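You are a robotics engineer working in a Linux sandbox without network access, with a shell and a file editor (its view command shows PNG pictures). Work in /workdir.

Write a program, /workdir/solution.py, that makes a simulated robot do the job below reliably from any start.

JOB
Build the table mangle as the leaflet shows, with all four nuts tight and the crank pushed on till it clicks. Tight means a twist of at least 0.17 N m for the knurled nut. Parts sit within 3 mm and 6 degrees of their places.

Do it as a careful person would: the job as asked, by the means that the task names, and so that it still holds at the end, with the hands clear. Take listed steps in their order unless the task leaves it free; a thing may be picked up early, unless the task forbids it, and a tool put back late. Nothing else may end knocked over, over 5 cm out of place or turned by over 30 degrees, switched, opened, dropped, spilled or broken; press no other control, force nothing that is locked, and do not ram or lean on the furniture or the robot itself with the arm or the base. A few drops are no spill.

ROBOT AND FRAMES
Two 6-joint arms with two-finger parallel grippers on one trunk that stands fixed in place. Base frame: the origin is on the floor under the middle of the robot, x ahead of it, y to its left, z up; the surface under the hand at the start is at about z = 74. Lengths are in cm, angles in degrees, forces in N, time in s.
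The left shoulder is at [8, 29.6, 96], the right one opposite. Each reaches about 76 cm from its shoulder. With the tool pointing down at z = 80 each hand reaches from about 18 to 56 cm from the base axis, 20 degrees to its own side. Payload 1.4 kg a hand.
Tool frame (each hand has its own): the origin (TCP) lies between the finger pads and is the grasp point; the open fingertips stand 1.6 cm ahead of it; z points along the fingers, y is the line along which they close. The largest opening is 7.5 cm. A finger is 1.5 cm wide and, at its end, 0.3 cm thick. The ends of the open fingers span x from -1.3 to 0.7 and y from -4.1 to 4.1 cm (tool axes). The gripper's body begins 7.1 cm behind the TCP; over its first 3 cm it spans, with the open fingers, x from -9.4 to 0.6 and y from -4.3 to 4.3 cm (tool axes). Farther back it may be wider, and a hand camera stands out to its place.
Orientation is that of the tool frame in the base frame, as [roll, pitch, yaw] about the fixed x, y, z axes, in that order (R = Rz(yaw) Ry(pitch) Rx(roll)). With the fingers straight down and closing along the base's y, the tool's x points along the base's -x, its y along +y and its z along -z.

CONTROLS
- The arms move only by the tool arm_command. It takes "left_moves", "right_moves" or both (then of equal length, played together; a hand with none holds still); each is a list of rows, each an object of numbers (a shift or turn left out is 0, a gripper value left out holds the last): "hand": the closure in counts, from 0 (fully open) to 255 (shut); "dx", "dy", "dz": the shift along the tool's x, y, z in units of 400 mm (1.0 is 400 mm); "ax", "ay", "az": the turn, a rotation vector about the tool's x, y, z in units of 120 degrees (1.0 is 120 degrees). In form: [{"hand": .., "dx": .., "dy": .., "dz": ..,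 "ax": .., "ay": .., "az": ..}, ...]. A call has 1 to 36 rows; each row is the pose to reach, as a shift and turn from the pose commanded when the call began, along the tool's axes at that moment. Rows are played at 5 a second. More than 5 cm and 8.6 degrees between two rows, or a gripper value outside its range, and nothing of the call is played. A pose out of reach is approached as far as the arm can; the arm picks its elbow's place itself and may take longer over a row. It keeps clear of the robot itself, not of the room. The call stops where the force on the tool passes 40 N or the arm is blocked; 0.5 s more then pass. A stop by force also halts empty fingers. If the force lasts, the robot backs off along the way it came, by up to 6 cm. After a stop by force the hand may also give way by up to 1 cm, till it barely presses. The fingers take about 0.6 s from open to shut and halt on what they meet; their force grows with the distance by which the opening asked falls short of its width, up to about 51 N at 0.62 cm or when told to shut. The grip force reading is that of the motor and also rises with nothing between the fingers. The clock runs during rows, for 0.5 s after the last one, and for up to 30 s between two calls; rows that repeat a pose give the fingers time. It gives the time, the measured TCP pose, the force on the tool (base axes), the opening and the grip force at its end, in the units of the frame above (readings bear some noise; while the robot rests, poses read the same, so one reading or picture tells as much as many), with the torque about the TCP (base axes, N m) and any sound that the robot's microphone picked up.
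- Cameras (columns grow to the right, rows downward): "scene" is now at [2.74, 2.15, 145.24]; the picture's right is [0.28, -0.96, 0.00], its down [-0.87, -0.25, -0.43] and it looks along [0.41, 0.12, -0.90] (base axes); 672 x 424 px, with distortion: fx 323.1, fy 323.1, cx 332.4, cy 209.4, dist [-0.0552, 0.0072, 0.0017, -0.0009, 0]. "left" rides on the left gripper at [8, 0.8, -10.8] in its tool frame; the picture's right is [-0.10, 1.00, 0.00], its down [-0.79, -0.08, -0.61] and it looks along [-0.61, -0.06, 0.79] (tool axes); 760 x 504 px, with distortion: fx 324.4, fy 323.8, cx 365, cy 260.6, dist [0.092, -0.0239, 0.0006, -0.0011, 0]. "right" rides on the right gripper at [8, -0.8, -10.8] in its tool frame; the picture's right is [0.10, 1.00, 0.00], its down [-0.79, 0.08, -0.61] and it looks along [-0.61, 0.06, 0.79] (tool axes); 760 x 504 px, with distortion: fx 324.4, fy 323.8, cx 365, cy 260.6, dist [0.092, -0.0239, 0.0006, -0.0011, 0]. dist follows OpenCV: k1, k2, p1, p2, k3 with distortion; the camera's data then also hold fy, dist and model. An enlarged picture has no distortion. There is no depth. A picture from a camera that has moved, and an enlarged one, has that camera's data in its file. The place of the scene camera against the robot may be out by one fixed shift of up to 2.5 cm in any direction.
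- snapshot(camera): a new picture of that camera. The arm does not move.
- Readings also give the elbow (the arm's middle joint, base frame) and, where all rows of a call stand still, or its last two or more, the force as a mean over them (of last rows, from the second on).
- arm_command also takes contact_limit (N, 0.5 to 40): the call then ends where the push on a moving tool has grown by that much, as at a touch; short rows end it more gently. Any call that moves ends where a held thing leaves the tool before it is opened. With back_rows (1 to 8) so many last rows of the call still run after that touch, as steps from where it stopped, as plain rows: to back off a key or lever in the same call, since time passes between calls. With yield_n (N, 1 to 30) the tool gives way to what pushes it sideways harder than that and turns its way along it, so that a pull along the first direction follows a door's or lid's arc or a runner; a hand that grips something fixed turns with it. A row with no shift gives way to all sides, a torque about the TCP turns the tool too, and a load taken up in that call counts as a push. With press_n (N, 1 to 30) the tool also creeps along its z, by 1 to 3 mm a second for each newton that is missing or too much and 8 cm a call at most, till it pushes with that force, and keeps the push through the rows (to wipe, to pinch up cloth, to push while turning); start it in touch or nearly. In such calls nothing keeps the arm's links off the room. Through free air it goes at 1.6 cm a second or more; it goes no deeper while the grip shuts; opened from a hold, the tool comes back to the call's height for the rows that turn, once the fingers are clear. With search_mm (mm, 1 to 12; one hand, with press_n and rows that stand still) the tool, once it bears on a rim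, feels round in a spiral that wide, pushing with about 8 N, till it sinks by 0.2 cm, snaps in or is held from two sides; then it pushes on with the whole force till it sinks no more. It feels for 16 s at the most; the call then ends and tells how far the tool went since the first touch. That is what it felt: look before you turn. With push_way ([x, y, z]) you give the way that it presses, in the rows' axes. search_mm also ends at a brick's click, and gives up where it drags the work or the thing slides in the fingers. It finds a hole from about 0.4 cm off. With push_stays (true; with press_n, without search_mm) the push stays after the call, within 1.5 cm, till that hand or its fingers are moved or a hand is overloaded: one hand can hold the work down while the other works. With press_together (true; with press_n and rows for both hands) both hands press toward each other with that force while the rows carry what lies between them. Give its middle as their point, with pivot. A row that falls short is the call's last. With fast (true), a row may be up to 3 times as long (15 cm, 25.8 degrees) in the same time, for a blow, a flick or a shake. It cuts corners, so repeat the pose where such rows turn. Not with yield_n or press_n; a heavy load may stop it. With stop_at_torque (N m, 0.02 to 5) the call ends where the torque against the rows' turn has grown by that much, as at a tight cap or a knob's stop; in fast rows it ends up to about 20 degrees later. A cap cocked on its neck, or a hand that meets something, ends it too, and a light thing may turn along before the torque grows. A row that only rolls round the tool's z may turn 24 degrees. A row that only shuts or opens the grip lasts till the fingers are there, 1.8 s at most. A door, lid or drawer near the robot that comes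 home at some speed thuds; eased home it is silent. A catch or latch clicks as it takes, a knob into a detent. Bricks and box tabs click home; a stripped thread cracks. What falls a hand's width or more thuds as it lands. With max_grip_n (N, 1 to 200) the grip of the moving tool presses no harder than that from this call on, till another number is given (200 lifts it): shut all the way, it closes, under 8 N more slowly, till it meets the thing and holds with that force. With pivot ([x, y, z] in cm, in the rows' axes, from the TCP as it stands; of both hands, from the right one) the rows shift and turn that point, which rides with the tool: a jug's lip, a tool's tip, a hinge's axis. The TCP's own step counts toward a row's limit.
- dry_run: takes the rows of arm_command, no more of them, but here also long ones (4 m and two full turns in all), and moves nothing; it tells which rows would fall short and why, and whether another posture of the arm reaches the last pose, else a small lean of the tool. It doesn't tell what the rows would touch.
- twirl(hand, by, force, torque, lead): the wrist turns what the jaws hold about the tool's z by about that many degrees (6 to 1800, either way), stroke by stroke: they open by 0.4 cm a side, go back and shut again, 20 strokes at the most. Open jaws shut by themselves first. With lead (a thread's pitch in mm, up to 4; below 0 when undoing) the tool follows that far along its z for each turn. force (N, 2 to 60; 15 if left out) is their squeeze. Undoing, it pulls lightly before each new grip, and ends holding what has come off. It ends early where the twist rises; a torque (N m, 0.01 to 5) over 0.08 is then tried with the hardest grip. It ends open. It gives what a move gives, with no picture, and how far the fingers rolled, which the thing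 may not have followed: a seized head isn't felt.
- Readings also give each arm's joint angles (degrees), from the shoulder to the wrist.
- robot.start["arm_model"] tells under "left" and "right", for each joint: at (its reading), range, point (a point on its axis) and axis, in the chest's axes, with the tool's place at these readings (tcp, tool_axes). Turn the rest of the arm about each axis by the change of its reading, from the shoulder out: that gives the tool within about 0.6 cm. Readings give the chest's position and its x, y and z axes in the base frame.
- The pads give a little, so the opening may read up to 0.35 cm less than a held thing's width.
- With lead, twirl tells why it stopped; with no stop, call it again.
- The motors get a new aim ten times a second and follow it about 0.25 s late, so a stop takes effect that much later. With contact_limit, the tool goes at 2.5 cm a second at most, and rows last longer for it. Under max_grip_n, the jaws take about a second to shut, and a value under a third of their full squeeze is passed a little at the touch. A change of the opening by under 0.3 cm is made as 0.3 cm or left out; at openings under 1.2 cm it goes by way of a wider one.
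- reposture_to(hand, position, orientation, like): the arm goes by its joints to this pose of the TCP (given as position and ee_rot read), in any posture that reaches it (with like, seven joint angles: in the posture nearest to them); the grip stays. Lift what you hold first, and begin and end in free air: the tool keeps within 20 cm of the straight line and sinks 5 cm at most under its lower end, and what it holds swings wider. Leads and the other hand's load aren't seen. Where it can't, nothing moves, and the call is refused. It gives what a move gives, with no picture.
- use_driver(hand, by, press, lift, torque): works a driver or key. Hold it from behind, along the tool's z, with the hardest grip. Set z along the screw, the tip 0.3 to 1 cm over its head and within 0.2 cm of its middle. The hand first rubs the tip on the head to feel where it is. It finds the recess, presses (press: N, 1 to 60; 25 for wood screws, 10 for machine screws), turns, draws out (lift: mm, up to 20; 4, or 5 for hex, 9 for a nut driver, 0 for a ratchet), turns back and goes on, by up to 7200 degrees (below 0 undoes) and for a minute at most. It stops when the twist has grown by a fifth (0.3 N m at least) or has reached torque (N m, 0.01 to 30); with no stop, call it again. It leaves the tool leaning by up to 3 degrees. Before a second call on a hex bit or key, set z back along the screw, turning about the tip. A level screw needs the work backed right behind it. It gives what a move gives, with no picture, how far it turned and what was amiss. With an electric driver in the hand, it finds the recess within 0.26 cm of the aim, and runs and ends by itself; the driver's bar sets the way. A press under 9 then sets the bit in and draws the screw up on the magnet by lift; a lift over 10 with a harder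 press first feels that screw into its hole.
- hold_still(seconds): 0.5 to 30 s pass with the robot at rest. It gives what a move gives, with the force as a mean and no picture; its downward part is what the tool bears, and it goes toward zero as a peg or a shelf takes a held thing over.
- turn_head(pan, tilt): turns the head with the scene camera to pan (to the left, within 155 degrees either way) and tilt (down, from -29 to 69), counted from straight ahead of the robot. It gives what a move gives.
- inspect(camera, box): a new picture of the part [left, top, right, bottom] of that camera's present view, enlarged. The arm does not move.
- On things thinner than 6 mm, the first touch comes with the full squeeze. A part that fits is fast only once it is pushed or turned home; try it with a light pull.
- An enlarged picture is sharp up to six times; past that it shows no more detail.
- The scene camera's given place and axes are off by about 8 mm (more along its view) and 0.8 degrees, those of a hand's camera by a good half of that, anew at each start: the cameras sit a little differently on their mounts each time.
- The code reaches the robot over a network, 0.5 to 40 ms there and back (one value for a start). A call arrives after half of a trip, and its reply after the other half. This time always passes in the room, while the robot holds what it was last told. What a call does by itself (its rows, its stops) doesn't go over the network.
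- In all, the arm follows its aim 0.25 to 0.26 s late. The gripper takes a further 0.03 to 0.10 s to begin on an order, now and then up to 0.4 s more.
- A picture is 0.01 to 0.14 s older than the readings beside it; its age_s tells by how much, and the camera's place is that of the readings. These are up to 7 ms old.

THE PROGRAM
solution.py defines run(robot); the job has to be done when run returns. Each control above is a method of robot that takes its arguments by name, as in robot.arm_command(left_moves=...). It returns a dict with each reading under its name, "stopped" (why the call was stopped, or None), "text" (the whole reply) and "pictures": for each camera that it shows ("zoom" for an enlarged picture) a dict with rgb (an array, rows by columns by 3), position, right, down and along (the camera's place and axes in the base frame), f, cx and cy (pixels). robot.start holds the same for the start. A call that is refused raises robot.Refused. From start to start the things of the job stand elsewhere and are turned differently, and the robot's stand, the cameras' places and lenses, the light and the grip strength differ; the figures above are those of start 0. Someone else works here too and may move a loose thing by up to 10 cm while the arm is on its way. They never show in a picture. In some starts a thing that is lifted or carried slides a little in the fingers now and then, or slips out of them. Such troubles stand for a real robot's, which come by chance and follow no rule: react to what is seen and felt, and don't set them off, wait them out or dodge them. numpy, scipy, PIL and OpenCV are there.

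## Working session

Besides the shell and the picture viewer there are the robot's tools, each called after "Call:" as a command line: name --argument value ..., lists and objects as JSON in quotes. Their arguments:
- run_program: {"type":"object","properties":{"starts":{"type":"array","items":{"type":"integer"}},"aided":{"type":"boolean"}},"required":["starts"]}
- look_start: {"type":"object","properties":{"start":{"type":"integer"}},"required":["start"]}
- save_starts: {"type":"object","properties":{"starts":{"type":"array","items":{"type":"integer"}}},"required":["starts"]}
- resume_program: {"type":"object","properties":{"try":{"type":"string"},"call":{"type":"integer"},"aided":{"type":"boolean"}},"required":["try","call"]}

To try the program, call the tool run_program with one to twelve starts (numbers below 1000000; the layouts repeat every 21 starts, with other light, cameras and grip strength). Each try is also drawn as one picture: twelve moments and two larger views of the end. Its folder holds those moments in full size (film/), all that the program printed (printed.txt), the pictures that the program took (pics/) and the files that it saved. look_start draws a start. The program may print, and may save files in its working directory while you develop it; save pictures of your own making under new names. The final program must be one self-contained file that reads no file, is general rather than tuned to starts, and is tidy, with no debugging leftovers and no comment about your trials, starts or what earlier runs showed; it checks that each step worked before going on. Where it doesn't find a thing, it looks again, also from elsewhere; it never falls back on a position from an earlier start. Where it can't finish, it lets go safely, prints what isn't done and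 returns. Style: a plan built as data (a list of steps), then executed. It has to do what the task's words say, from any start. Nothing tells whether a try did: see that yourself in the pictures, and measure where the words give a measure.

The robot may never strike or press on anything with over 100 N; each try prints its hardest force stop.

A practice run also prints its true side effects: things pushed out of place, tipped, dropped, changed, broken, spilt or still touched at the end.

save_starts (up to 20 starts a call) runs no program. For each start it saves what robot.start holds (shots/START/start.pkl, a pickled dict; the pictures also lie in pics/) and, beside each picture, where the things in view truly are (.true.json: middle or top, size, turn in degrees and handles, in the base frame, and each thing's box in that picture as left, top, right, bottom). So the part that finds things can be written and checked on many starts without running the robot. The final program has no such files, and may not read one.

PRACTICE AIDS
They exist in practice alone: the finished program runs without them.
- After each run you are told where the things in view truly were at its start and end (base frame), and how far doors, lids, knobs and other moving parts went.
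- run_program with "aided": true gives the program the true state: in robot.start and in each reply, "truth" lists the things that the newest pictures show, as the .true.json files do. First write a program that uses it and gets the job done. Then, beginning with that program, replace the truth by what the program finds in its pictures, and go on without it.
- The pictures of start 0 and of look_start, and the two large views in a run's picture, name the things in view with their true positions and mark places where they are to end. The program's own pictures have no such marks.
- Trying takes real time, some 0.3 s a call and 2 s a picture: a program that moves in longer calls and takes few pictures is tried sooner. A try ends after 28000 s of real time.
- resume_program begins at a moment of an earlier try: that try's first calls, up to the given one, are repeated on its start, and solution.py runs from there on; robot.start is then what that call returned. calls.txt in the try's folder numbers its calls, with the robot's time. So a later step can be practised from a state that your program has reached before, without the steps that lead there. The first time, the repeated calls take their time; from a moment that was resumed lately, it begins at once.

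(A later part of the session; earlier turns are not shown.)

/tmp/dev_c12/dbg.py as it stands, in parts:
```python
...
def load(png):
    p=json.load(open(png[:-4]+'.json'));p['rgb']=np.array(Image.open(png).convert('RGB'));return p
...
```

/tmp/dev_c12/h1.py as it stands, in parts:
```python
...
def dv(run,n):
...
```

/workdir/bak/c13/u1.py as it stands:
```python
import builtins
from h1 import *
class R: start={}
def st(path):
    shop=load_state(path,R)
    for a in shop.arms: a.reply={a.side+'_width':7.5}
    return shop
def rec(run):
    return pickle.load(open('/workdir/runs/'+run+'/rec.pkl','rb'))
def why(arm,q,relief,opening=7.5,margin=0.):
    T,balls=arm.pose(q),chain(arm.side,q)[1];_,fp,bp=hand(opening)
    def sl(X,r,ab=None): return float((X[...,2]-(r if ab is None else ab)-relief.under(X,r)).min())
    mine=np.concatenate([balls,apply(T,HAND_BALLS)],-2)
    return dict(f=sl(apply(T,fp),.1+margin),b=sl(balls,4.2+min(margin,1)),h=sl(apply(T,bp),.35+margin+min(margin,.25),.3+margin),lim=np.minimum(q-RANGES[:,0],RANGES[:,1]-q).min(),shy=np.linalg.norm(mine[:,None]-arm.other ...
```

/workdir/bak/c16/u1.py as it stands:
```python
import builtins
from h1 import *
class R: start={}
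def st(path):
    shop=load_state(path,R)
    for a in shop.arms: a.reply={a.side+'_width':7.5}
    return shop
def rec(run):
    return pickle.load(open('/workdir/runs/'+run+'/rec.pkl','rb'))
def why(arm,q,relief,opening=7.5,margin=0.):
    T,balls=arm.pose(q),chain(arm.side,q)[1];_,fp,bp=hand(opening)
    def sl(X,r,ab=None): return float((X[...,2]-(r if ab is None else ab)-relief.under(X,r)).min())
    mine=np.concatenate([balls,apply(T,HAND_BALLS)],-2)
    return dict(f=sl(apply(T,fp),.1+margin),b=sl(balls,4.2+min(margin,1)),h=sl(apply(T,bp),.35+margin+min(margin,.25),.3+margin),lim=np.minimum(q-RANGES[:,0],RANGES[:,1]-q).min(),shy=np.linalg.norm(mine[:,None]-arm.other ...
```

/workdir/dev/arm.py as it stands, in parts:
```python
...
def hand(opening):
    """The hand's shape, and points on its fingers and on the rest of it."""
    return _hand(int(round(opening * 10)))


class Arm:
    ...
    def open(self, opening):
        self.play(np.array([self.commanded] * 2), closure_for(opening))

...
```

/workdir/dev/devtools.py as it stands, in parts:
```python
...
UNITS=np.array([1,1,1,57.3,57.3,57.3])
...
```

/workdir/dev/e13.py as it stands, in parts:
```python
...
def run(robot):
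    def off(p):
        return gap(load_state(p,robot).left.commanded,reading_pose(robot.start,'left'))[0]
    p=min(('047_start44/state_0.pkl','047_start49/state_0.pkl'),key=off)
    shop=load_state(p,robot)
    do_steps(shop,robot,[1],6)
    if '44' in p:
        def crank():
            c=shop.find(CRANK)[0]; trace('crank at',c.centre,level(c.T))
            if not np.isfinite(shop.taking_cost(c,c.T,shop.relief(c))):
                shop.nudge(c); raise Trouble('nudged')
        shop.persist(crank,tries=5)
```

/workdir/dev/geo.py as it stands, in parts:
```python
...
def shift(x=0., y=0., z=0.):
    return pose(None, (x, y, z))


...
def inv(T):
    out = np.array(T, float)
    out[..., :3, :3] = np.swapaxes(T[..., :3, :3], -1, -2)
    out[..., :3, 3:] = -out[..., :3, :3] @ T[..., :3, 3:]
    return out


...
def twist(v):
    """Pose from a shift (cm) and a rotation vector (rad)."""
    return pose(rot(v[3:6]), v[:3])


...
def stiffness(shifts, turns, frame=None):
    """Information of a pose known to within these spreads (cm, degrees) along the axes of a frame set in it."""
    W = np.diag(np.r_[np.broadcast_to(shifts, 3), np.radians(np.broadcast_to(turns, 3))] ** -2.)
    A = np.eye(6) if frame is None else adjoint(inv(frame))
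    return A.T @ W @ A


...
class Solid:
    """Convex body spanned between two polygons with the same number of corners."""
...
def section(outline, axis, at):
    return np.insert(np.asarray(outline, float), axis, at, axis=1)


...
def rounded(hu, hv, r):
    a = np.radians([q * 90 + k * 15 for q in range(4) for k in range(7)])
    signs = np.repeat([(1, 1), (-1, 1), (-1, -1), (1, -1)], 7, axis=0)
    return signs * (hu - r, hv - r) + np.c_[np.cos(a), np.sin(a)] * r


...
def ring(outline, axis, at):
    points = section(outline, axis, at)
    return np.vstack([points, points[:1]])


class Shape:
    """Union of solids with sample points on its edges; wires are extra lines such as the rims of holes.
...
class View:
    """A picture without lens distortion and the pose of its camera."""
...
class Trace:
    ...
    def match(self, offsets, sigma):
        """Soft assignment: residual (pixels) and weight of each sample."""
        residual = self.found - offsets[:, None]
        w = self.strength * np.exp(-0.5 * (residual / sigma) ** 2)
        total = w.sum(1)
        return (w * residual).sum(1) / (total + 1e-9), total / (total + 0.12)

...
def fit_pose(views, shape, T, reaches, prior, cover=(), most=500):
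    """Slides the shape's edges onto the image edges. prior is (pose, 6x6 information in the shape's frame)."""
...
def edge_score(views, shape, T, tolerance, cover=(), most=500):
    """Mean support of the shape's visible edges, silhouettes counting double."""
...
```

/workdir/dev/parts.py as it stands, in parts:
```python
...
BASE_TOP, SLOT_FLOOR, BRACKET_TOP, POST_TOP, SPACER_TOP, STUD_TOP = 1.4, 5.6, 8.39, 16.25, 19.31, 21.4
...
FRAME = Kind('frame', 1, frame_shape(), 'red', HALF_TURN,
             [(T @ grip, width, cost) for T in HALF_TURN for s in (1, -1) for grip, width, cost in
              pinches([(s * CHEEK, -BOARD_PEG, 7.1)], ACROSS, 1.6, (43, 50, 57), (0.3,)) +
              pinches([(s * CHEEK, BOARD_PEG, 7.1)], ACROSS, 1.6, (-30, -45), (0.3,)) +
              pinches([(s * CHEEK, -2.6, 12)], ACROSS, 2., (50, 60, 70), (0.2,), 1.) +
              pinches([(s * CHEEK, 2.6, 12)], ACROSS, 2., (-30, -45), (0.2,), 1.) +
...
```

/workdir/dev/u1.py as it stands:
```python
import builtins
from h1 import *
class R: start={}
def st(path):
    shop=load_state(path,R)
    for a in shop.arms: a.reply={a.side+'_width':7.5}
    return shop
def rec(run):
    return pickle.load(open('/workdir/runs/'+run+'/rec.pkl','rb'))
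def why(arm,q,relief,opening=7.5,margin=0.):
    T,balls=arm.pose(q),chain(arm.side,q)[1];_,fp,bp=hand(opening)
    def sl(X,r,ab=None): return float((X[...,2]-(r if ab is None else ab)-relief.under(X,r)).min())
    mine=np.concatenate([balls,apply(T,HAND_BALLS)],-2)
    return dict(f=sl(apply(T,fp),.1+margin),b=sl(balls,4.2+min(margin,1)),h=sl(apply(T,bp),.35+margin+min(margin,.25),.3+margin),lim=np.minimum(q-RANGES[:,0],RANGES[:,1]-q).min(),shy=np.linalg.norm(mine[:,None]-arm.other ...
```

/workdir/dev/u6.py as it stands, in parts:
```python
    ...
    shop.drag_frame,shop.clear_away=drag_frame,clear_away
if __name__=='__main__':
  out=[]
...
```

View /workdir/pics/m.png

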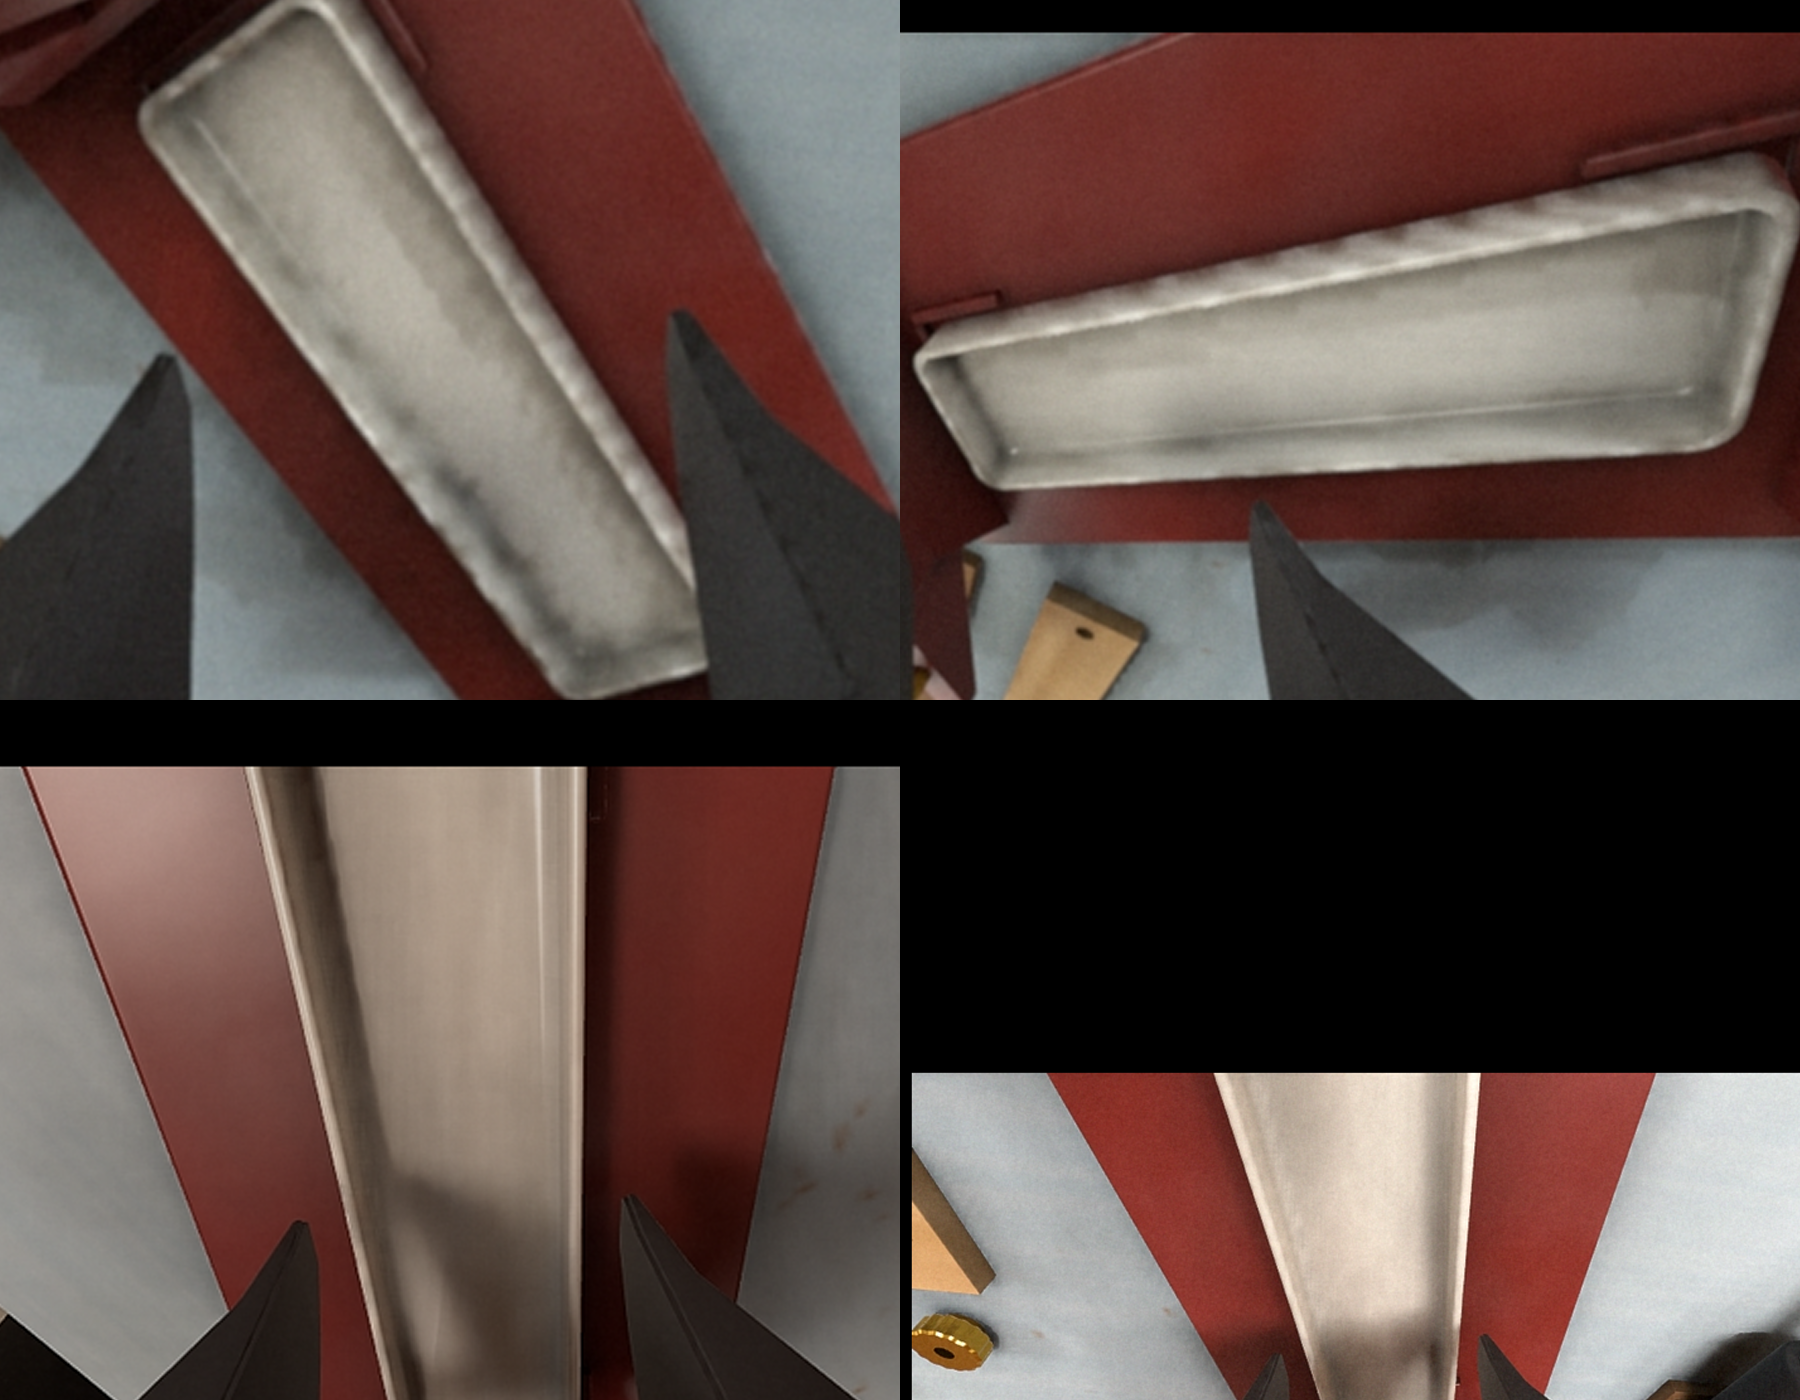

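```bash
cd /workdir/dev; sed -n '/^class Shape/,/^class View/p' geo.py; sed -n '/^class Trace/,$p' geo.py
```

```text
class Shape:
    """Union of solids with sample points on its edges; wires are extra lines such as the rims of holes.

    doubt tells how far the edges that show in a picture may lie from these."""

    def __init__(self, solids, wires=(), spacing=0.25, layout=None, doubt=0.08):
        self.solids, self.doubt = solids, doubt
        self.planes = np.vstack([s.planes for s in solids])
        self.first = np.cumsum([0] + [len(s.planes) for s in solids[:-1]])
        self.corners = np.vstack([s.corners for s in solids])
        self.centres = np.array([s.corners.mean(0) for s in solids])
        self.radii = np.array([np.linalg.norm(s.corners - c, axis=1).max() for s, c in zip(solids, self.centres)])
        self.lo, self.hi = self.corners.min(0), self.corners.max(0)
        self.centre = (self.lo + self.hi) / 2
        self.radius = np.linalg.norm(self.corners - self.centre, axis=1).max()
        segments = [np.hstack([s.corners[s.edges[:, 0]], s.corners[s.edges[:, 1]],
                               s.planes[s.edges[:, 2], :3], s.planes[s.edges[:, 3], :3]]) for s in solids if s.drawn]
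        segments += [np.hstack([w[:-1], w[1:], np.zeros((len(w) - 1, 6))]) for w in wires]
        tags = [s.tag for s in solids if s.drawn] + ['wire'] * len(wires)
        tags = np.repeat(tags, [len(s) for s in segments])
        segments = np.vstack(segments) if segments else np.zeros((0, 12))
        a, b, n1, n2 = np.split(segments, 4, axis=1)
        if layout is None:
            length = np.linalg.norm(b - a, axis=1)
            marks = np.arange(spacing / 2, length.sum(), spacing)
            index = np.searchsorted(np.cumsum(length), marks)
            long = np.nonzero(length > 1.5 * spacing)[0]
            counts = np.round(length[long] / spacing).astype(int)
            short = length[index] <= 1.5 * spacing
            along = np.r_[1 - (np.cumsum(length)[index] - marks)[short] / length[index[short]],
                          np.concatenate([(np.arange(c) + 0.5) / c for c in counts] + [[]])]
            index = np.r_[index[short], np.repeat(long, counts)]
            keep = self._exposed(a[index] + along[:, None] * (b - a)[index], unit(b - a)[index], n1[index], n2[index])
            layout = index[keep], along[keep]
        self.layout = index, along = layout
        self.points = a[index] + along[:, None] * (b - a)[index]
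        self.tangents, self.n1, self.n2, self.tags = unit(b - a)[index], n1[index], n2[index], tags[index]
        self.wire = ~self.n1.any(1)
        self.smooth = (self.n1 * self.n2).sum(1) > 0.93

    def _exposed(self, points, tangents, n1, n2):
        """Edge samples that are neither buried nor on a flat seam between two solids."""
        keep = np.ones(len(points), bool)
        smooth = (n1 * n2).sum(1) > 0.93
        keep[smooth] = self.distance(points[smooth] + 0.004 * n1[smooth]) > 0
        sharp = np.nonzero(n1.any(1) & ~smooth)[0]
        u, v = n1[sharp], np.cross(tangents[sharp], n1[sharp])
        filled = sum(self.distance(points[sharp] + 0.02 * (math.cos(a) * u + math.sin(a) * v)) < 0
                     for a in (np.arange(24) + 0.5) * np.pi / 12)
        keep[sharp] = (np.abs(filled - 12) > 1) & (filled < 23)
        return keep

    def distance(self, X):
        """Lower bound of the distance from points to the shape, negative inside."""
        if not len(X):
            return np.zeros(0)
        return np.maximum.reduceat(X @ self.planes[:, :3].T + self.planes[:, 3], self.first, axis=1).min(1)

    def blocks(self, X, eye, grow=-0.015):
        """Which of the points are hidden from the eye by this shape."""
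        hidden = np.zeros(len(X), bool)
        ray = eye - X
        reach = (ray * ray).sum(1)
        for solid, centre, radius in zip(self.solids, self.centres, self.radii):
            t = np.clip(((centre - X) * ray).sum(1) / reach, 0, 1)
            near = np.nonzero((np.linalg.norm(X + t[:, None] * ray - centre, axis=1) < radius + abs(grow)) & ~hidden)[0]
            if len(near):
                d = X[near] @ solid.planes[:, :3].T + solid.planes[:, 3] - grow
                rate = ray[near] @ solid.planes[:, :3].T
                rate[rate == 0] = 1e-12
                t = -d / rate
                hidden[near] = np.where(rate < 0, t, 0).max(1).clip(0) < np.where(rate > 0, t, 1).min(1).clip(None, 1)
        return hidden

    def outline(self, eye):
        """Indices of the edge samples in sight of the eye, and which of them lie on a silhouette."""
        view = eye - self.points
        f1, f2 = (view * self.n1).sum(1) > 0, (view * self.n2).sum(1) > 0
        index = np.nonzero(self.wire | (f1 != f2) | (f1 & f2 & ~self.smooth))[0]
        index = index[~self.blocks(self.points[index], eye)]
        return index, (f1 != f2)[index]


# ---------------------------------------------------------------- pictures

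NEAREST = 0.5


class View:
class Trace:
    """The edges of a shape that are in sight in one view, each with the image edges found across it."""

    def __init__(self, view, shape, T, reach, shown=None):
        M = inv(view.T) @ T
        index, self.contour = shown or in_sight(view, shape, T)
        self.view, self.reach, self.doubt, self.points, self.n = view, reach, shape.doubt, shape.points[index], len(index)
        Y = apply(M, self.points)
        self.uv = view.pixels(Y)
        if not self.n:
            return
        along = unit(view.pixels(Y + 0.05 * shape.tangents[index] @ M[:3, :3].T) - self.uv)
        self.normal = along[:, ::-1] * (1, -1)
        self.scale = view.f / np.median(Y[:, 2])
        pitch = max(1., reach * self.scale / 24)
        half = max(3, int(reach * self.scale / pitch) + 2)
        offsets = np.arange(-half, half + 1) * pitch
        grid = self.uv[:, None] + offsets[None, :, None] * self.normal[:, None]
        image = view.tones(0.9 if pitch < 1.6 else 1.8 if pitch < 3.2 else 3.5)
        profile = sum(sample(image, grid + s * 2.2 * pitch * along[:, None]) for s in (-1, 0, 1)) / 3
        slope = np.linalg.norm(profile[:, 2:] - profile[:, :-2], axis=2)
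        a, b, c = slope[:, :-2], slope[:, 1:-1], slope[:, 2:]
        peak = np.where((b > a) & (b >= c), b, 0)
        best = np.argsort(-peak, axis=1)[:, :5]
        fraction = 0.5 * (a - c) / np.minimum(a - 2 * b + c, -1e-6)
        self.found = offsets[2:-2][best] + pitch * np.take_along_axis(fraction, best, 1).clip(-0.5, 0.5)
        strength = np.take_along_axis(peak, best, 1)
        self.strength = strength ** 2 / (strength ** 2 + 0.12 ** 2)

    def offsets(self, M):
        """How far each sample lies across its edge when the shape is at M in the camera's frame."""
        Y = apply(M, self.points)
        return ((self.view.pixels(Y) - self.uv) * self.normal).sum(1), Y

    def match(self, offsets, sigma):
        """Soft assignment: residual (pixels) and weight of each sample."""
        residual = self.found - offsets[:, None]
        w = self.strength * np.exp(-0.5 * (residual / sigma) ** 2)
        total = w.sum(1)
        return (w * residual).sum(1) / (total + 1e-9), total / (total + 0.12)

    def jacobian(self, M, Y):
        """Change of the offsets with a small motion of the shape in its own frame."""
        g = np.c_[self.normal, -(self.normal * Y[:, :2]).sum(1) / Y[:, 2]] * (self.view.f / Y[:, 2:]) @ M[:3, :3]
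        return np.c_[g, np.cross(self.points, g)]

    def equations(self, T, width):
        """Normal equations for a small motion of the shape in its own frame, from the edges within a share of the reach."""
        M, sigma = inv(self.view.T) @ T, max(1., width * self.reach * self.scale)
        offsets, Y = self.offsets(M)
        residual, weight = self.match(offsets, sigma)
        weight, J = weight * min(1., 40 / self.n) / (sigma ** 2 + (self.doubt * self.scale) ** 2), self.jacobian(M, Y)
        return J.T @ (J * weight[:, None]), J.T @ (weight * residual)

    def support(self, T, tolerance):
        """For each sample, how well an image edge bears it out (0 to 1)."""
        residual = self.found - self.offsets(inv(self.view.T) @ T)[0][:, None]
        return (self.strength * np.exp(-0.5 * (residual / max(1., tolerance * self.scale)) ** 2)).max(1)


WIDTHS = (0.6, 0.45, 0.35, 0.25, 0.2)


def fit_pose(views, shape, T, reaches, prior, cover=(), most=500):
    """Slides the shape's edges onto the image edges. prior is (pose, 6x6 information in the shape's frame)."""
    anchor, hold = prior
    for count, reach in enumerate(reaches):
        if count % 2 == 0:
            shown = [in_sight(view, shape, T, cover, most) for view in views]
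        traces = [Trace(view, shape, T, reach, s) for view, s in zip(views, shown) if len(s[0]) > 5]
        for width in WIDTHS:
            information, pull = hold, hold @ untwist(inv(T) @ anchor)
            for H, g in (trace.equations(T, width) for trace in traces):
                information, pull = information + H, pull + g
            T = T @ twist(np.linalg.solve(information, pull))
    return T, information


def edge_score(views, shape, T, tolerance, cover=(), most=500):
    """Mean support of the shape's visible edges, silhouettes counting double."""
    total, count = 0., 1e-9
    for view in views:
        t = Trace(view, shape, T, 2.5 * tolerance, in_sight(view, shape, T, cover, most))
        if t.n:
            weights = 0.5 + 0.5 * t.contour
            total, count = total + weights @ t.support(T, tolerance), count + weights.sum()
    return total / count


class Bundle:
    """Bodies that are fitted to several views together. Each hangs on another one by a soft tie; body 0 stands still."""

    def __init__(self):
        self.ties, self.places, self.cameras, self.shapes, self.sights = [(0, np.eye(4), np.eye(6))], [np.eye(4)], [], [], []

    def add(self, base, anchor, hold, shape=None, cover=(), views=None):
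        """Adds a body that is expected at some pose in its base. Returns its number."""
        self.ties.append((base, anchor, hold))
        self.places.append(anchor)
        if shape:
            self.shapes.append((len(self.places) - 1, shape, cover, views))
        return len(self.places) - 1

    def carry(self, view, body):
        """Lets the camera of a view ride on a body."""
        self.cameras.append((view, body, inv(self.pose(body)) @ view.T))

    def pose(self, k):
        return self.pose(self.ties[k][0]) @ self.places[k] if k else np.eye(4)

    def motion(self, k):
        """How a body moves, in its own frame, with small changes of all the places."""
        own = np.eye(6, 6 * len(self.places), 6 * k)
        return own + adjoint(inv(self.places[k])) @ self.motion(self.ties[k][0]) if k else 0 * own

    def arrange(self, places):
        self.places = list(places)
        for view, body, mount in self.cameras:
            view.T = self.pose(body) @ mount

    def strains(self):
        """For each tie, the way back to its anchor and its pull."""
        ways = [untwist(inv(place) @ anchor) for place, (_, anchor, _) in zip(self.places, self.ties)]
        return np.concatenate(ways), np.concatenate([hold @ way for way, (_, _, hold) in zip(ways, self.ties)])

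    def watch(self, most):
        """Works out which edges are in sight."""
        self.sights = [(body, shape, view, carrier, in_sight(view, shape, self.pose(body), cover, most))
                       for body, shape, cover, views in self.shapes for view, carrier, _ in self.cameras if views is None or view in views]

    def traces(self, reach, sights=None):
        return [(body, carrier, Trace(view, shape, self.pose(body), reach, shown))
                for body, shape, view, carrier, shown in (self.sights if sights is None else sights) if len(shown[0]) > 5]

    def fit(self, reaches):
        for reach in reaches:
            traces = self.traces(reach)
            for width in WIDTHS:
                information, pull = block_diag(*(hold for _, _, hold in self.ties)), self.strains()[1]
                for body, carrier, trace in traces:
                    T = self.pose(body)
                    H, g = trace.equations(T, width)
                    J = self.motion(body) - adjoint(inv(T) @ self.pose(carrier)) @ self.motion(carrier)
                    information, pull = information + J.T @ H @ J, pull + J.T @ g
                steps = np.linalg.solve(information, pull).reshape(-1, 6)
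                self.arrange(place @ twist(step) for place, step in zip(self.places, steps))

    def share(self, tolerance, sights):
        """The mean support of the edges in some of the sights."""
        support = [t.support(self.pose(body), tolerance) for body, _, t in self.traces(2.5 * tolerance, sights)]
        return np.concatenate(support).mean() if support else 0.

    def merit(self, tolerance):
        """The support of all edges in sight, less the strain of the ties."""
        support = sum(t.support(self.pose(body), tolerance).sum() * min(1., 40 / t.n) for body, _, t in self.traces(2.5 * tolerance))
        return support - np.dot(*self.strains()) / 2
```

```bash
cd /workdir/dev; export PYTHONPATH=.:$PYTHONPATH; cat > w2.py <<'E'
from u1 import *
import re
data=[]
for d in sorted(glob.glob('/workdir/runs/04[3-9]_*')):
    run=os.path.basename(d)
    if not os.path.exists(d+'/log.txt'): continue
    for l in open(d+'/log.txt'):
        m=re.match(r'c(\d+) fitted drip pan ([\d.]+) \[(.*)\] #(\d+)',l)
        if m:
            off=np.array([float(x) for x in m[3].split()])
            try: v=dv(run,int(m[4]))
            except Exception as e: print(run,m[4],'fail');continue
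            home=v.items[0]@inv(twist(off/UNITS))
            data.append((run,int(m[1]),float(m[2]),off,dict(rgb=v.rgb,f=v.f,c=v.c,T=v.T,tool=v.tool,width=v.width,file=v.file),home))
pickle.dump(data,open('/tmp/pan.pkl','wb'));print(len(data))
E
time python3 w2.py; sed -n '/^class View/,/^class Trace/p' geo.py | head -90; sed -n '/def side_view/,/def frame_ways/p' move.py | head -90
```

```text
77
class View:
    """A picture without lens distortion and the pose of its camera."""

    def __init__(self, picture, T=None):
        self.rgb = np.ascontiguousarray(picture['rgb'])
        self.f, self.c = float(picture['f']), np.array([picture['cx'], picture['cy']], float)
        self.size = np.array(self.rgb.shape[1::-1])
        self.valid = np.ones(self.rgb.shape[:2], np.uint8)
        if picture.get('dist') is not None:
            K = np.array([[self.f, 0, self.c[0]], [0, picture.get('fy', self.f), self.c[1]], [0, 0, 1]])
            straight = np.array([[self.f, 0, self.c[0]], [0, self.f, self.c[1]], [0, 0, 1]])
            maps = cv2.initUndistortRectifyMap(K, np.array(picture['dist'], float), None, straight,
                                               tuple(map(int, self.size)), cv2.CV_32FC1)
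            self.rgb = cv2.remap(self.rgb, *maps, cv2.INTER_LINEAR, borderMode=cv2.BORDER_REPLICATE)
            self.valid = cv2.remap(self.valid, *maps, cv2.INTER_NEAREST)
        axes = np.array([picture['right'], picture['down'], picture['along']], float).T
        self.T = pose(Rotation.from_matrix(axes).as_matrix(), picture['position']) if T is None else T
        self.glare = cv2.blur(self.rgb, (5, 5))[..., :2].min(2) > 248
        self.cover, self.tool, self._smoothed = [], None, {}

    def shrunk(self, factor):
        """The same view with fewer pixels."""
        if factor > 0.9:
            return self
        size = tuple(int(n) for n in self.size * factor)
        ratio, out = np.array(size) / self.size, copy.copy(self)
        out.rgb, out.valid, glare = (cv2.resize(a, size, interpolation=cv2.INTER_AREA)
                                     for a in (self.rgb, self.valid, self.glare.astype(np.uint8)))
        out.f, out.c, out.size = self.f * ratio.mean(), (self.c + 0.5) * ratio - 0.5, np.array(size)
        out.glare, out._smoothed = glare > 0, {}
        return out

    def pixels(self, Y):
        """Pixels of points given in the camera's frame."""
        return Y[..., :2] / np.maximum(Y[..., 2:], 0.3) * self.f + self.c

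    def project(self, X):
        return self.pixels(apply(inv(self.T), X))

    def inside(self, uv, border=2):
        ok = ((uv >= border) & (uv < self.size - 1 - border)).all(-1)
        ij = np.clip(uv, 0, self.size - 1).astype(int)
        return ok & (self.valid[ij[..., 1], ij[..., 0]] > 0)

    def on_plane(self, uv, z):
        """Where the rays of pixels meet the level plane at height z."""
        uv = np.asarray(uv, float)
        ray = np.concatenate([(uv - self.c) / self.f, np.ones(uv.shape[:-1] + (1,))], -1) @ self.T[:3, :3].T
        return self.T[:3, 3] + ray * ((z - self.T[2, 3]) / np.minimum(ray[..., 2:], -1e-3))

    def tones(self, blur):
        """Log brightness and two log colour ratios, smoothed."""
        if blur not in self._smoothed:
            log = np.log(cv2.GaussianBlur(self.rgb.astype(np.float32), (0, 0), blur) + 14)
            mix = np.array([[0.35, 0.45, 0.2], [1.1, -1.1, 0], [0.45, 0.45, -0.9]], np.float32)
            self._smoothed[blur] = log @ mix.T
        return self._smoothed[blur]

    def mask(self, shape, T):
        """Silhouette of a shape at the pose T."""
        out = np.zeros(self.rgb.shape[:2], np.uint8)
        M = inv(self.T) @ T
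        for solid in shape.solids:
            Y = apply(M, solid.corners)
            ahead = Y[:, 2] > NEAREST
            if ahead.any():
                a, b = Y[solid.edges[ahead[solid.edges[:, 0]] != ahead[solid.edges[:, 1]], :2].T]
                Y = np.vstack([Y[ahead], a + (b - a) * (NEAREST - a[:, 2:]) / (b - a)[:, 2:]])
                cv2.fillConvexPoly(out, cv2.convexHull(np.round(self.pixels(Y) * 8).astype(np.int32)), 1, shift=3)
        return out


def sample(image, uv):
    uv = uv.astype(np.float32)
    return cv2.remap(image, uv[..., 0], uv[..., 1], cv2.INTER_LINEAR, borderMode=cv2.BORDER_REPLICATE)


def in_sight(view, shape, T, cover=(), most=500):
    """The edge samples of a shape that show in a view, and which of them lie on a silhouette."""
    M = inv(view.T) @ T
    index, contour = shape.outline(inv(M)[:3, 3])
    Y = apply(M, shape.points[index])
    uv = view.pixels(Y)
    step = view.pixels(Y + 0.05 * shape.tangents[index] @ M[:3, :3].T) - uv
    k = np.nonzero((Y[:, 2] > 2) & view.inside(uv) & (np.linalg.norm(step, axis=1) * Y[:, 2] > 0.01 * view.f))[0]
    k = k[::1 + len(k) // (4 * most)]
    for other, U, grow in list(cover) + [c for c in view.cover if c[0] is not shape]:
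        k = k[~other.blocks(apply(inv(U) @ T, shape.points[index[k]]), apply(inv(U), view.T[:3, 3]), grow)]
    if len(k) > most:
        k = k[np.linspace(0, len(k) - 1, most).astype(int)]
    def side_view(self, *things):
        """Pictures (one or none) of the frame and some things from the scene camera, its pose fitted to the frame."""
        frame = self.frame
        view = self.scene_view(np.vstack([apply(t.T, t.shape.corners) for t in (frame, *things)]), 1.5, 0.)
        score, known = 0., self.frame_in_scene
        if np.less(gap(known, frame.T), (1.5, 3)).all():
            score, T, _ = best_fit([view], frame.shape, [known], stiffness(0.5, 0.6), 0.1, self.cover(frame), fine=0.05)
        if score < 0.45:
            starts = [on_table(level(frame.T)) @ shift(a, b) for a in (-0.7, 0, 0.7) for b in (-0.7, 0, 0.7)]
            score, T, _ = best_fit([view], frame.shape, starts, stiffness(0.8, 1.), 0.3, self.cover(frame), 3, 0.05)
        trace('side', score, untwist(inv(frame.T) @ T) * UNITS)  #DEV
        if score < 0.3:
            return []
        self.frame_in_scene, view.T = T, frame.T @ inv(T) @ view.T
        return [view]

    def see_frame(self, views, spread, side=(), arm=None, without=None):
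        """Brings the frame's pose up to date as a hand's camera sees it. Returns how well the pictures bear it out.

        The large parts on the frame count as well, and so do the arm's fingers and their load, which a side view shows."""
        frame, bundle, centre = self.frame, Bundle(), shift(*self.frame.shape.centre)
        hold = stiffness((spread, spread, 0.1 + spread / 3), (0.2 + spread, 0.2 + spread, 0.2 + 2 * spread), centre)
        anchor = shift(*frame.centre[:2], TABLE) @ turn_z(level(frame.T)[2]) if spread > 0.2 else frame.T
        body = bundle.add(0, anchor, hold, frame.shape, self.cover(frame))
        bundle.places[body] = frame.T
        for thing in self.things:
            if thing.place is not None and thing.kind in PLAYS and thing is not without:
                bundle.add(body, thing.place, stiffness(PLAYS[thing.kind], 0.25), thing.shape, self.cover(thing))
        for view in views:
            bundle.carry(view, 0)
        for view in side:
            bundle.carry(view, bundle.add(body, np.eye(4), stiffness(0.15, 0.3, centre)))
        if arm:
            things = [(t.shape, t.T, 0.05) for t in self.things if t in self.assembly or t is arm.held]
            fingers_body = bundle.add(0, views[0].tool, stiffness(0.08, 0.3), hand(arm.opening)[0], things, side)
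            if arm.held:
                slide = 0.06 if arm.held.kind is SPRING else 0.25
                held = bundle.add(fingers_body, between_pads(arm.in_hand, arm.grip), self.hold_of(arm, slide, 20 * slide), arm.held.shape, self.cover(arm.held))
                bundle.places[held] = arm.in_hand
        bundle.watch(160)
        first, sights, fits = bundle.places, bundle.sights, []
        for reach in (spread, 3 * spread):
            bundle.sights = sights
            for start in [anchor @ shift(a * reach, b * reach) for a, b in CROSS] if reach > 0.2 else [frame.T]:
                bundle.arrange(first[:body] + [start] + first[body + 1:])
                bundle.fit(np.geomspace(max(0.2, 1.5 * reach), 0.12, 3))
                fits.append((bundle.merit(0.04), bundle.places))
            bundle.arrange(max(fits, key=lambda f: f[0])[1])
            bundle.watch(500)
            bundle.fit((0.1, 0.07))
            T, of_frame = bundle.pose(body), [body in (k, tie[0]) for k, tie in enumerate(bundle.ties)]
            score = bundle.share(0.04, [s for s in bundle.sights if of_frame[s[0]] == (s[2] in views)])
            if score > 0.45:
                break
        trace('frame', score, untwist(inv(frame.T) @ T) * UNITS, 'merits', np.array([f[0] for f in fits]), view=views[0], items=[(s[1], bundle.pose(s[0])) for s in bundle.sights if s[2] is views[0]])  #DEV
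        for view in side: trace('sided', view=view, items=[(s[1], bundle.pose(s[0])) for s in bundle.sights if s[2] is view])  #DEV
        if score > 0.25:
            self.set_frame(T)
            if arm and arm.held:
                arm.held.T = bundle.pose(held)
                arm.in_hand = inv(views[0].tool) @ arm.held.T
        return score

    def chart(self, things, margin):
        """For each cell of the table, as bits, which of some things lie within a margin; the last bit is for all else."""
        cells = np.stack(np.meshgrid(*map(np.arange, CELLS), indexing='ij'), -1) * CELL + CORNER
        fixed = [(t.shape, t.T) for t in self.things if t not in things + self.assembly]
        chart = ((Relief(fixed).under(cells, margin) > TABLE + 0.1) | (inset(self.outline, cells) < margin - 1)) << len(things)
        for bit, thing in enumerate(things):
            heights = np.zeros(CELLS, np.float32)
            stamp(heights, thing.shape, thing.T)
            chart |= (cv2.dilate(heights, disc(margin / CELL)) > 0) << bit
        return chart

    def frame_ways(self, banned, fixed, thrift):
real	1m53.863s
user	1m43.422s
sys	0m3.725s
```

```bash
cd /workdir/dev; export PYTHONPATH=.:$PYTHONPATH; cat > w3.py <<'E'
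from u1 import *
from multiprocessing import Pool
data=pickle.load(open('/tmp/pan.pkl','rb'))
def mk(m):
    v=View(dict(rgb=m['rgb'],f=m['f'],cx=m['c'][0],cy=m['c'][1],right=m['T'][:3,0],down=m['T'][:3,1],along=m['T'][:3,2],position=m['T'][:3,3]),m['T'])
    v.cover=[(hand(m['width'])[0],m['tool'],.12)] if m['tool'] is not None else []
    return v
def shape(a0,b0,z0,a1,b1,w,r0=.75,r1=.75,zw=2,z1=2):
    wall=Solid(section(rounded(a0,b0,r0),2,z0),section(rounded(a1,b1,r1),2,z1))
    return Shape([wall],[ring(rounded(a1-w,b1-w,r1-w),2,zw)],spacing=.15,doubt=.2)
good=[d for d in data if abs(d[3][2])<.45 and d[2]>.44 and not(d[0]=='047_start49')]
V=[(mk(d[4]),d[5]) for d in good]
def cov(home): return [(FRAME.shape,home@inv(shift(z=BASE_TOP)),.05)]
def ev(p):
    s=shape(*p);out=[]
    for v,home in V:
        T,_=fit_pose([v],s,home,(.3,.15,.1),(home,stiffness((.1,.1,.01),(.05,.05,.5))),cov(home),300)
        out.append(edge_score([v],s,T,.04,cov(home),400))
    return np.mean(out)
if __name__=='__main__':
    print(len(V))
    p=np.array([9.8,2.55,0,10,2.75,.2,.75,.75,2,2])
    with Pool(8) as P:
      for rnd in range(2):
        for k in (1,4,5,0,3,6,7,8,9):
            c=[p+np.eye(len(p))[k]*d for d in (-.2,-.13,-.07,-.03,0,.03,.07,.13)]
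            if k in(6,7): c=[p+np.eye(len(p))[k]*d for d in (-.3,-.2,-.1,0,.1,.2,.3,.4)]
            r=P.map(ev,c);p=c[int(np.argmax(r))];print(k,np.round(r,3).tolist(),p,flush=True)
E
nproc; time OMP_NUM_THREADS=1 OPENBLAS_NUM_THREADS=1 timeout 560 python3 w3.py
```

```text
2
60
1 [0.478, 0.478, 0.479, 0.478, 0.479, 0.479, 0.48, 0.482] [ 9.8   2.68  0.   10.    2.75  0.2   0.75  0.75  2.    2.  ]
4 [0.25, 0.33, 0.319, 0.387, 0.482, 0.501, 0.408, 0.438] [ 9.8   2.68  0.   10.    2.78  0.2   0.75  0.75  2.    2.  ]
5 [0.707, 0.554, 0.421, 0.469, 0.501, 0.541, 0.582, 0.559] [ 9.8   2.68  0.   10.    2.78  0.    0.75  0.75  2.    2.  ]
0 [0.705, 0.705, 0.706, 0.707, 0.707, 0.708, 0.71, 0.712] [ 9.93  2.68  0.   10.    2.78  0.    0.75  0.75  2.    2.  ]
3 [0.633, 0.651, 0.67, 0.694, 0.712, 0.727, 0.728, 0.717] [ 9.93  2.68  0.   10.07  2.78  0.    0.75  0.75  2.    2.  ]
6 [0.728, 0.73, 0.73, 0.728, 0.727, 0.727, 0.725, 0.725] [ 9.93  2.68  0.   10.07  2.78  0.    0.55  0.75  2.    2.  ]
7 [0.701, 0.709, 0.72, 0.73, 0.733, 0.723, 0.711, 0.696] [ 9.93  2.68  0.   10.07  2.78  0.    0.55  0.85  2.    2.  ]
8 [0.702, 0.713, 0.719, 0.734, 0.733, 0.727, 0.711, 0.666] [ 9.93  2.68  0.   10.07  2.78  0.    0.55  0.85  1.97  2.  ]
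9 [0.498, 0.595, 0.679, 0.716, 0.734, 0.723, 0.697, 0.614] [ 9.93  2.68  0.   10.07  2.78  0.    0.55  0.85  1.97  2.  ]
1 [0.726, 0.729, 0.732, 0.734, 0.734, 0.734, 0.734, 0.732] [ 9.93  2.68  0.   10.07  2.78  0.    0.55  0.85  1.97  2.  ]
4 [0.408, 0.64, 0.479, 0.638, 0.734, 0.676, 0.545, 0.489] [ 9.93  2.68  0.   10.07  2.78  0.    0.55  0.85  1.97  2.  ]
5 [0.5, 0.532, 0.625, 0.712, 0.734, 0.744, 0.744, 0.744] [ 9.93  2.68  0.   10.07  2.78  0.03  0.55  0.85  1.97  2.  ]
0 [0.734, 0.733, 0.738, 0.741, 0.744, 0.745, 0.745, 0.742] [ 9.96  2.68  0.   10.07  2.78  0.03  0.55  0.85  1.97  2.  ]
3 [0.65, 0.675, 0.719, 0.742, 0.745, 0.74, 0.728, 0.708] [ 9.96  2.68  0.   10.07  2.78  0.03  0.55  0.85  1.97  2.  ]
6 [0.739, 0.741, 0.744, 0.745, 0.746, 0.743, 0.738, 0.736] [ 9.96  2.68  0.   10.07  2.78  0.03  0.65  0.85  1.97  2.  ]
7 [0.718, 0.731, 0.743, 0.746, 0.734, 0.72, 0.705, 0.693] [ 9.96  2.68  0.   10.07  2.78  0.03  0.65  0.85  1.97  2.  ]
8 [0.746, 0.746, 0.746, 0.746, 0.746, 0.699, 0.717, 0.712] [ 9.96  2.68  0.   10.07  2.78  0.03  0.65  0.85  1.77  2.  ]
9 [0.483, 0.573, 0.676, 0.726, 0.746, 0.743, 0.719, 0.604] [ 9.96  2.68  0.   10.07  2.78  0.03  0.65  0.85  1.77  2.  ]
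real	1m46.468s
user	3m20.682s
sys	0m3.007s
```

```bash
cd /workdir/dev; export PYTHONPATH=.:$PYTHONPATH; cat > w2.py <<'E'
from u1 import *
import re
data=[]
def pack(v): return dict(rgb=v.rgb,f=v.f,c=v.c,T=v.T,tool=v.tool,width=v.width,file=v.file)
old={(d[0],d[1]):d for d in pickle.load(open('/tmp/pan.pkl','rb'))}
for d in sorted(glob.glob('/workdir/runs/04[3-9]_*')):
    run=os.path.basename(d)
    if not os.path.exists(d+'/log.txt'): continue
    side=None
    for l in open(d+'/log.txt'):
        m=re.match(r'c(\d+) sided #(\d+)',l)
        if m: side=(int(m[1]),int(m[2]))
        m=re.match(r'c(\d+) fitted drip pan ([\d.]+) \[(.*)\] #(\d+)',l)
        if m:
            o=old[run,int(m[1])]
            s=pack(dv(run,side[1])) if side and side[0]==int(m[1]) else None
            data.append(o+(s,))
pickle.dump(data,open('/tmp/pan2.pkl','wb'));print(len(data),sum(d[-1] is None for d in data))
E
time python3 w2.py; sed -n '/def pictured/,/^    def /p' *.py | head -30; sed -n '/    def look(/,/^    def /p' arm.py; sed -n '/    def cover(/,/^    def /p' look.py find.py shop.py
```

```text
77 0
    def pictured(self, arm, thing, spare):
        return arm.look(apply(thing.T, thing.shape.corners), spare)

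    def refine(self, thing, views, spread):
    def look(self, points=None, spare=1., area=None):
        """An enlarged picture that shows some points or an area of the camera's picture, or else all of it."""
        if points is not None:
            area = picture_box(self.camera, apply(inv(self.T @ self.mount), points), spare)
        area = area or [0, 0, *self.camera['rgb'].shape[1::-1]]
        picture = self.robot.inspect(camera=self.side, box=area)['pictures']['zoom']
        view = View(picture)
        self.measured = view.T @ inv(self.given_mount)
        view.q, view.tool = self.q, self.T
        view.T, view.cover = view.tool @ self.mount, [(hand(self.opening)[0], view.tool, 0.12), (ROBOT_BODY, np.eye(4), 0.2)]
        return view

    def find_mount(self):
    def cover(self, thing):
        """The things that may hide parts of a thing."""
        return [(t.shape, t.T, 0.05) for t in self.things
                if t is not thing and np.linalg.norm(t.centre - thing.centre) < t.shape.radius + thing.shape.radius + 12]

    def ground(self, points):
real	0m18.139s
user	0m17.772s
sys	0m1.407s
```

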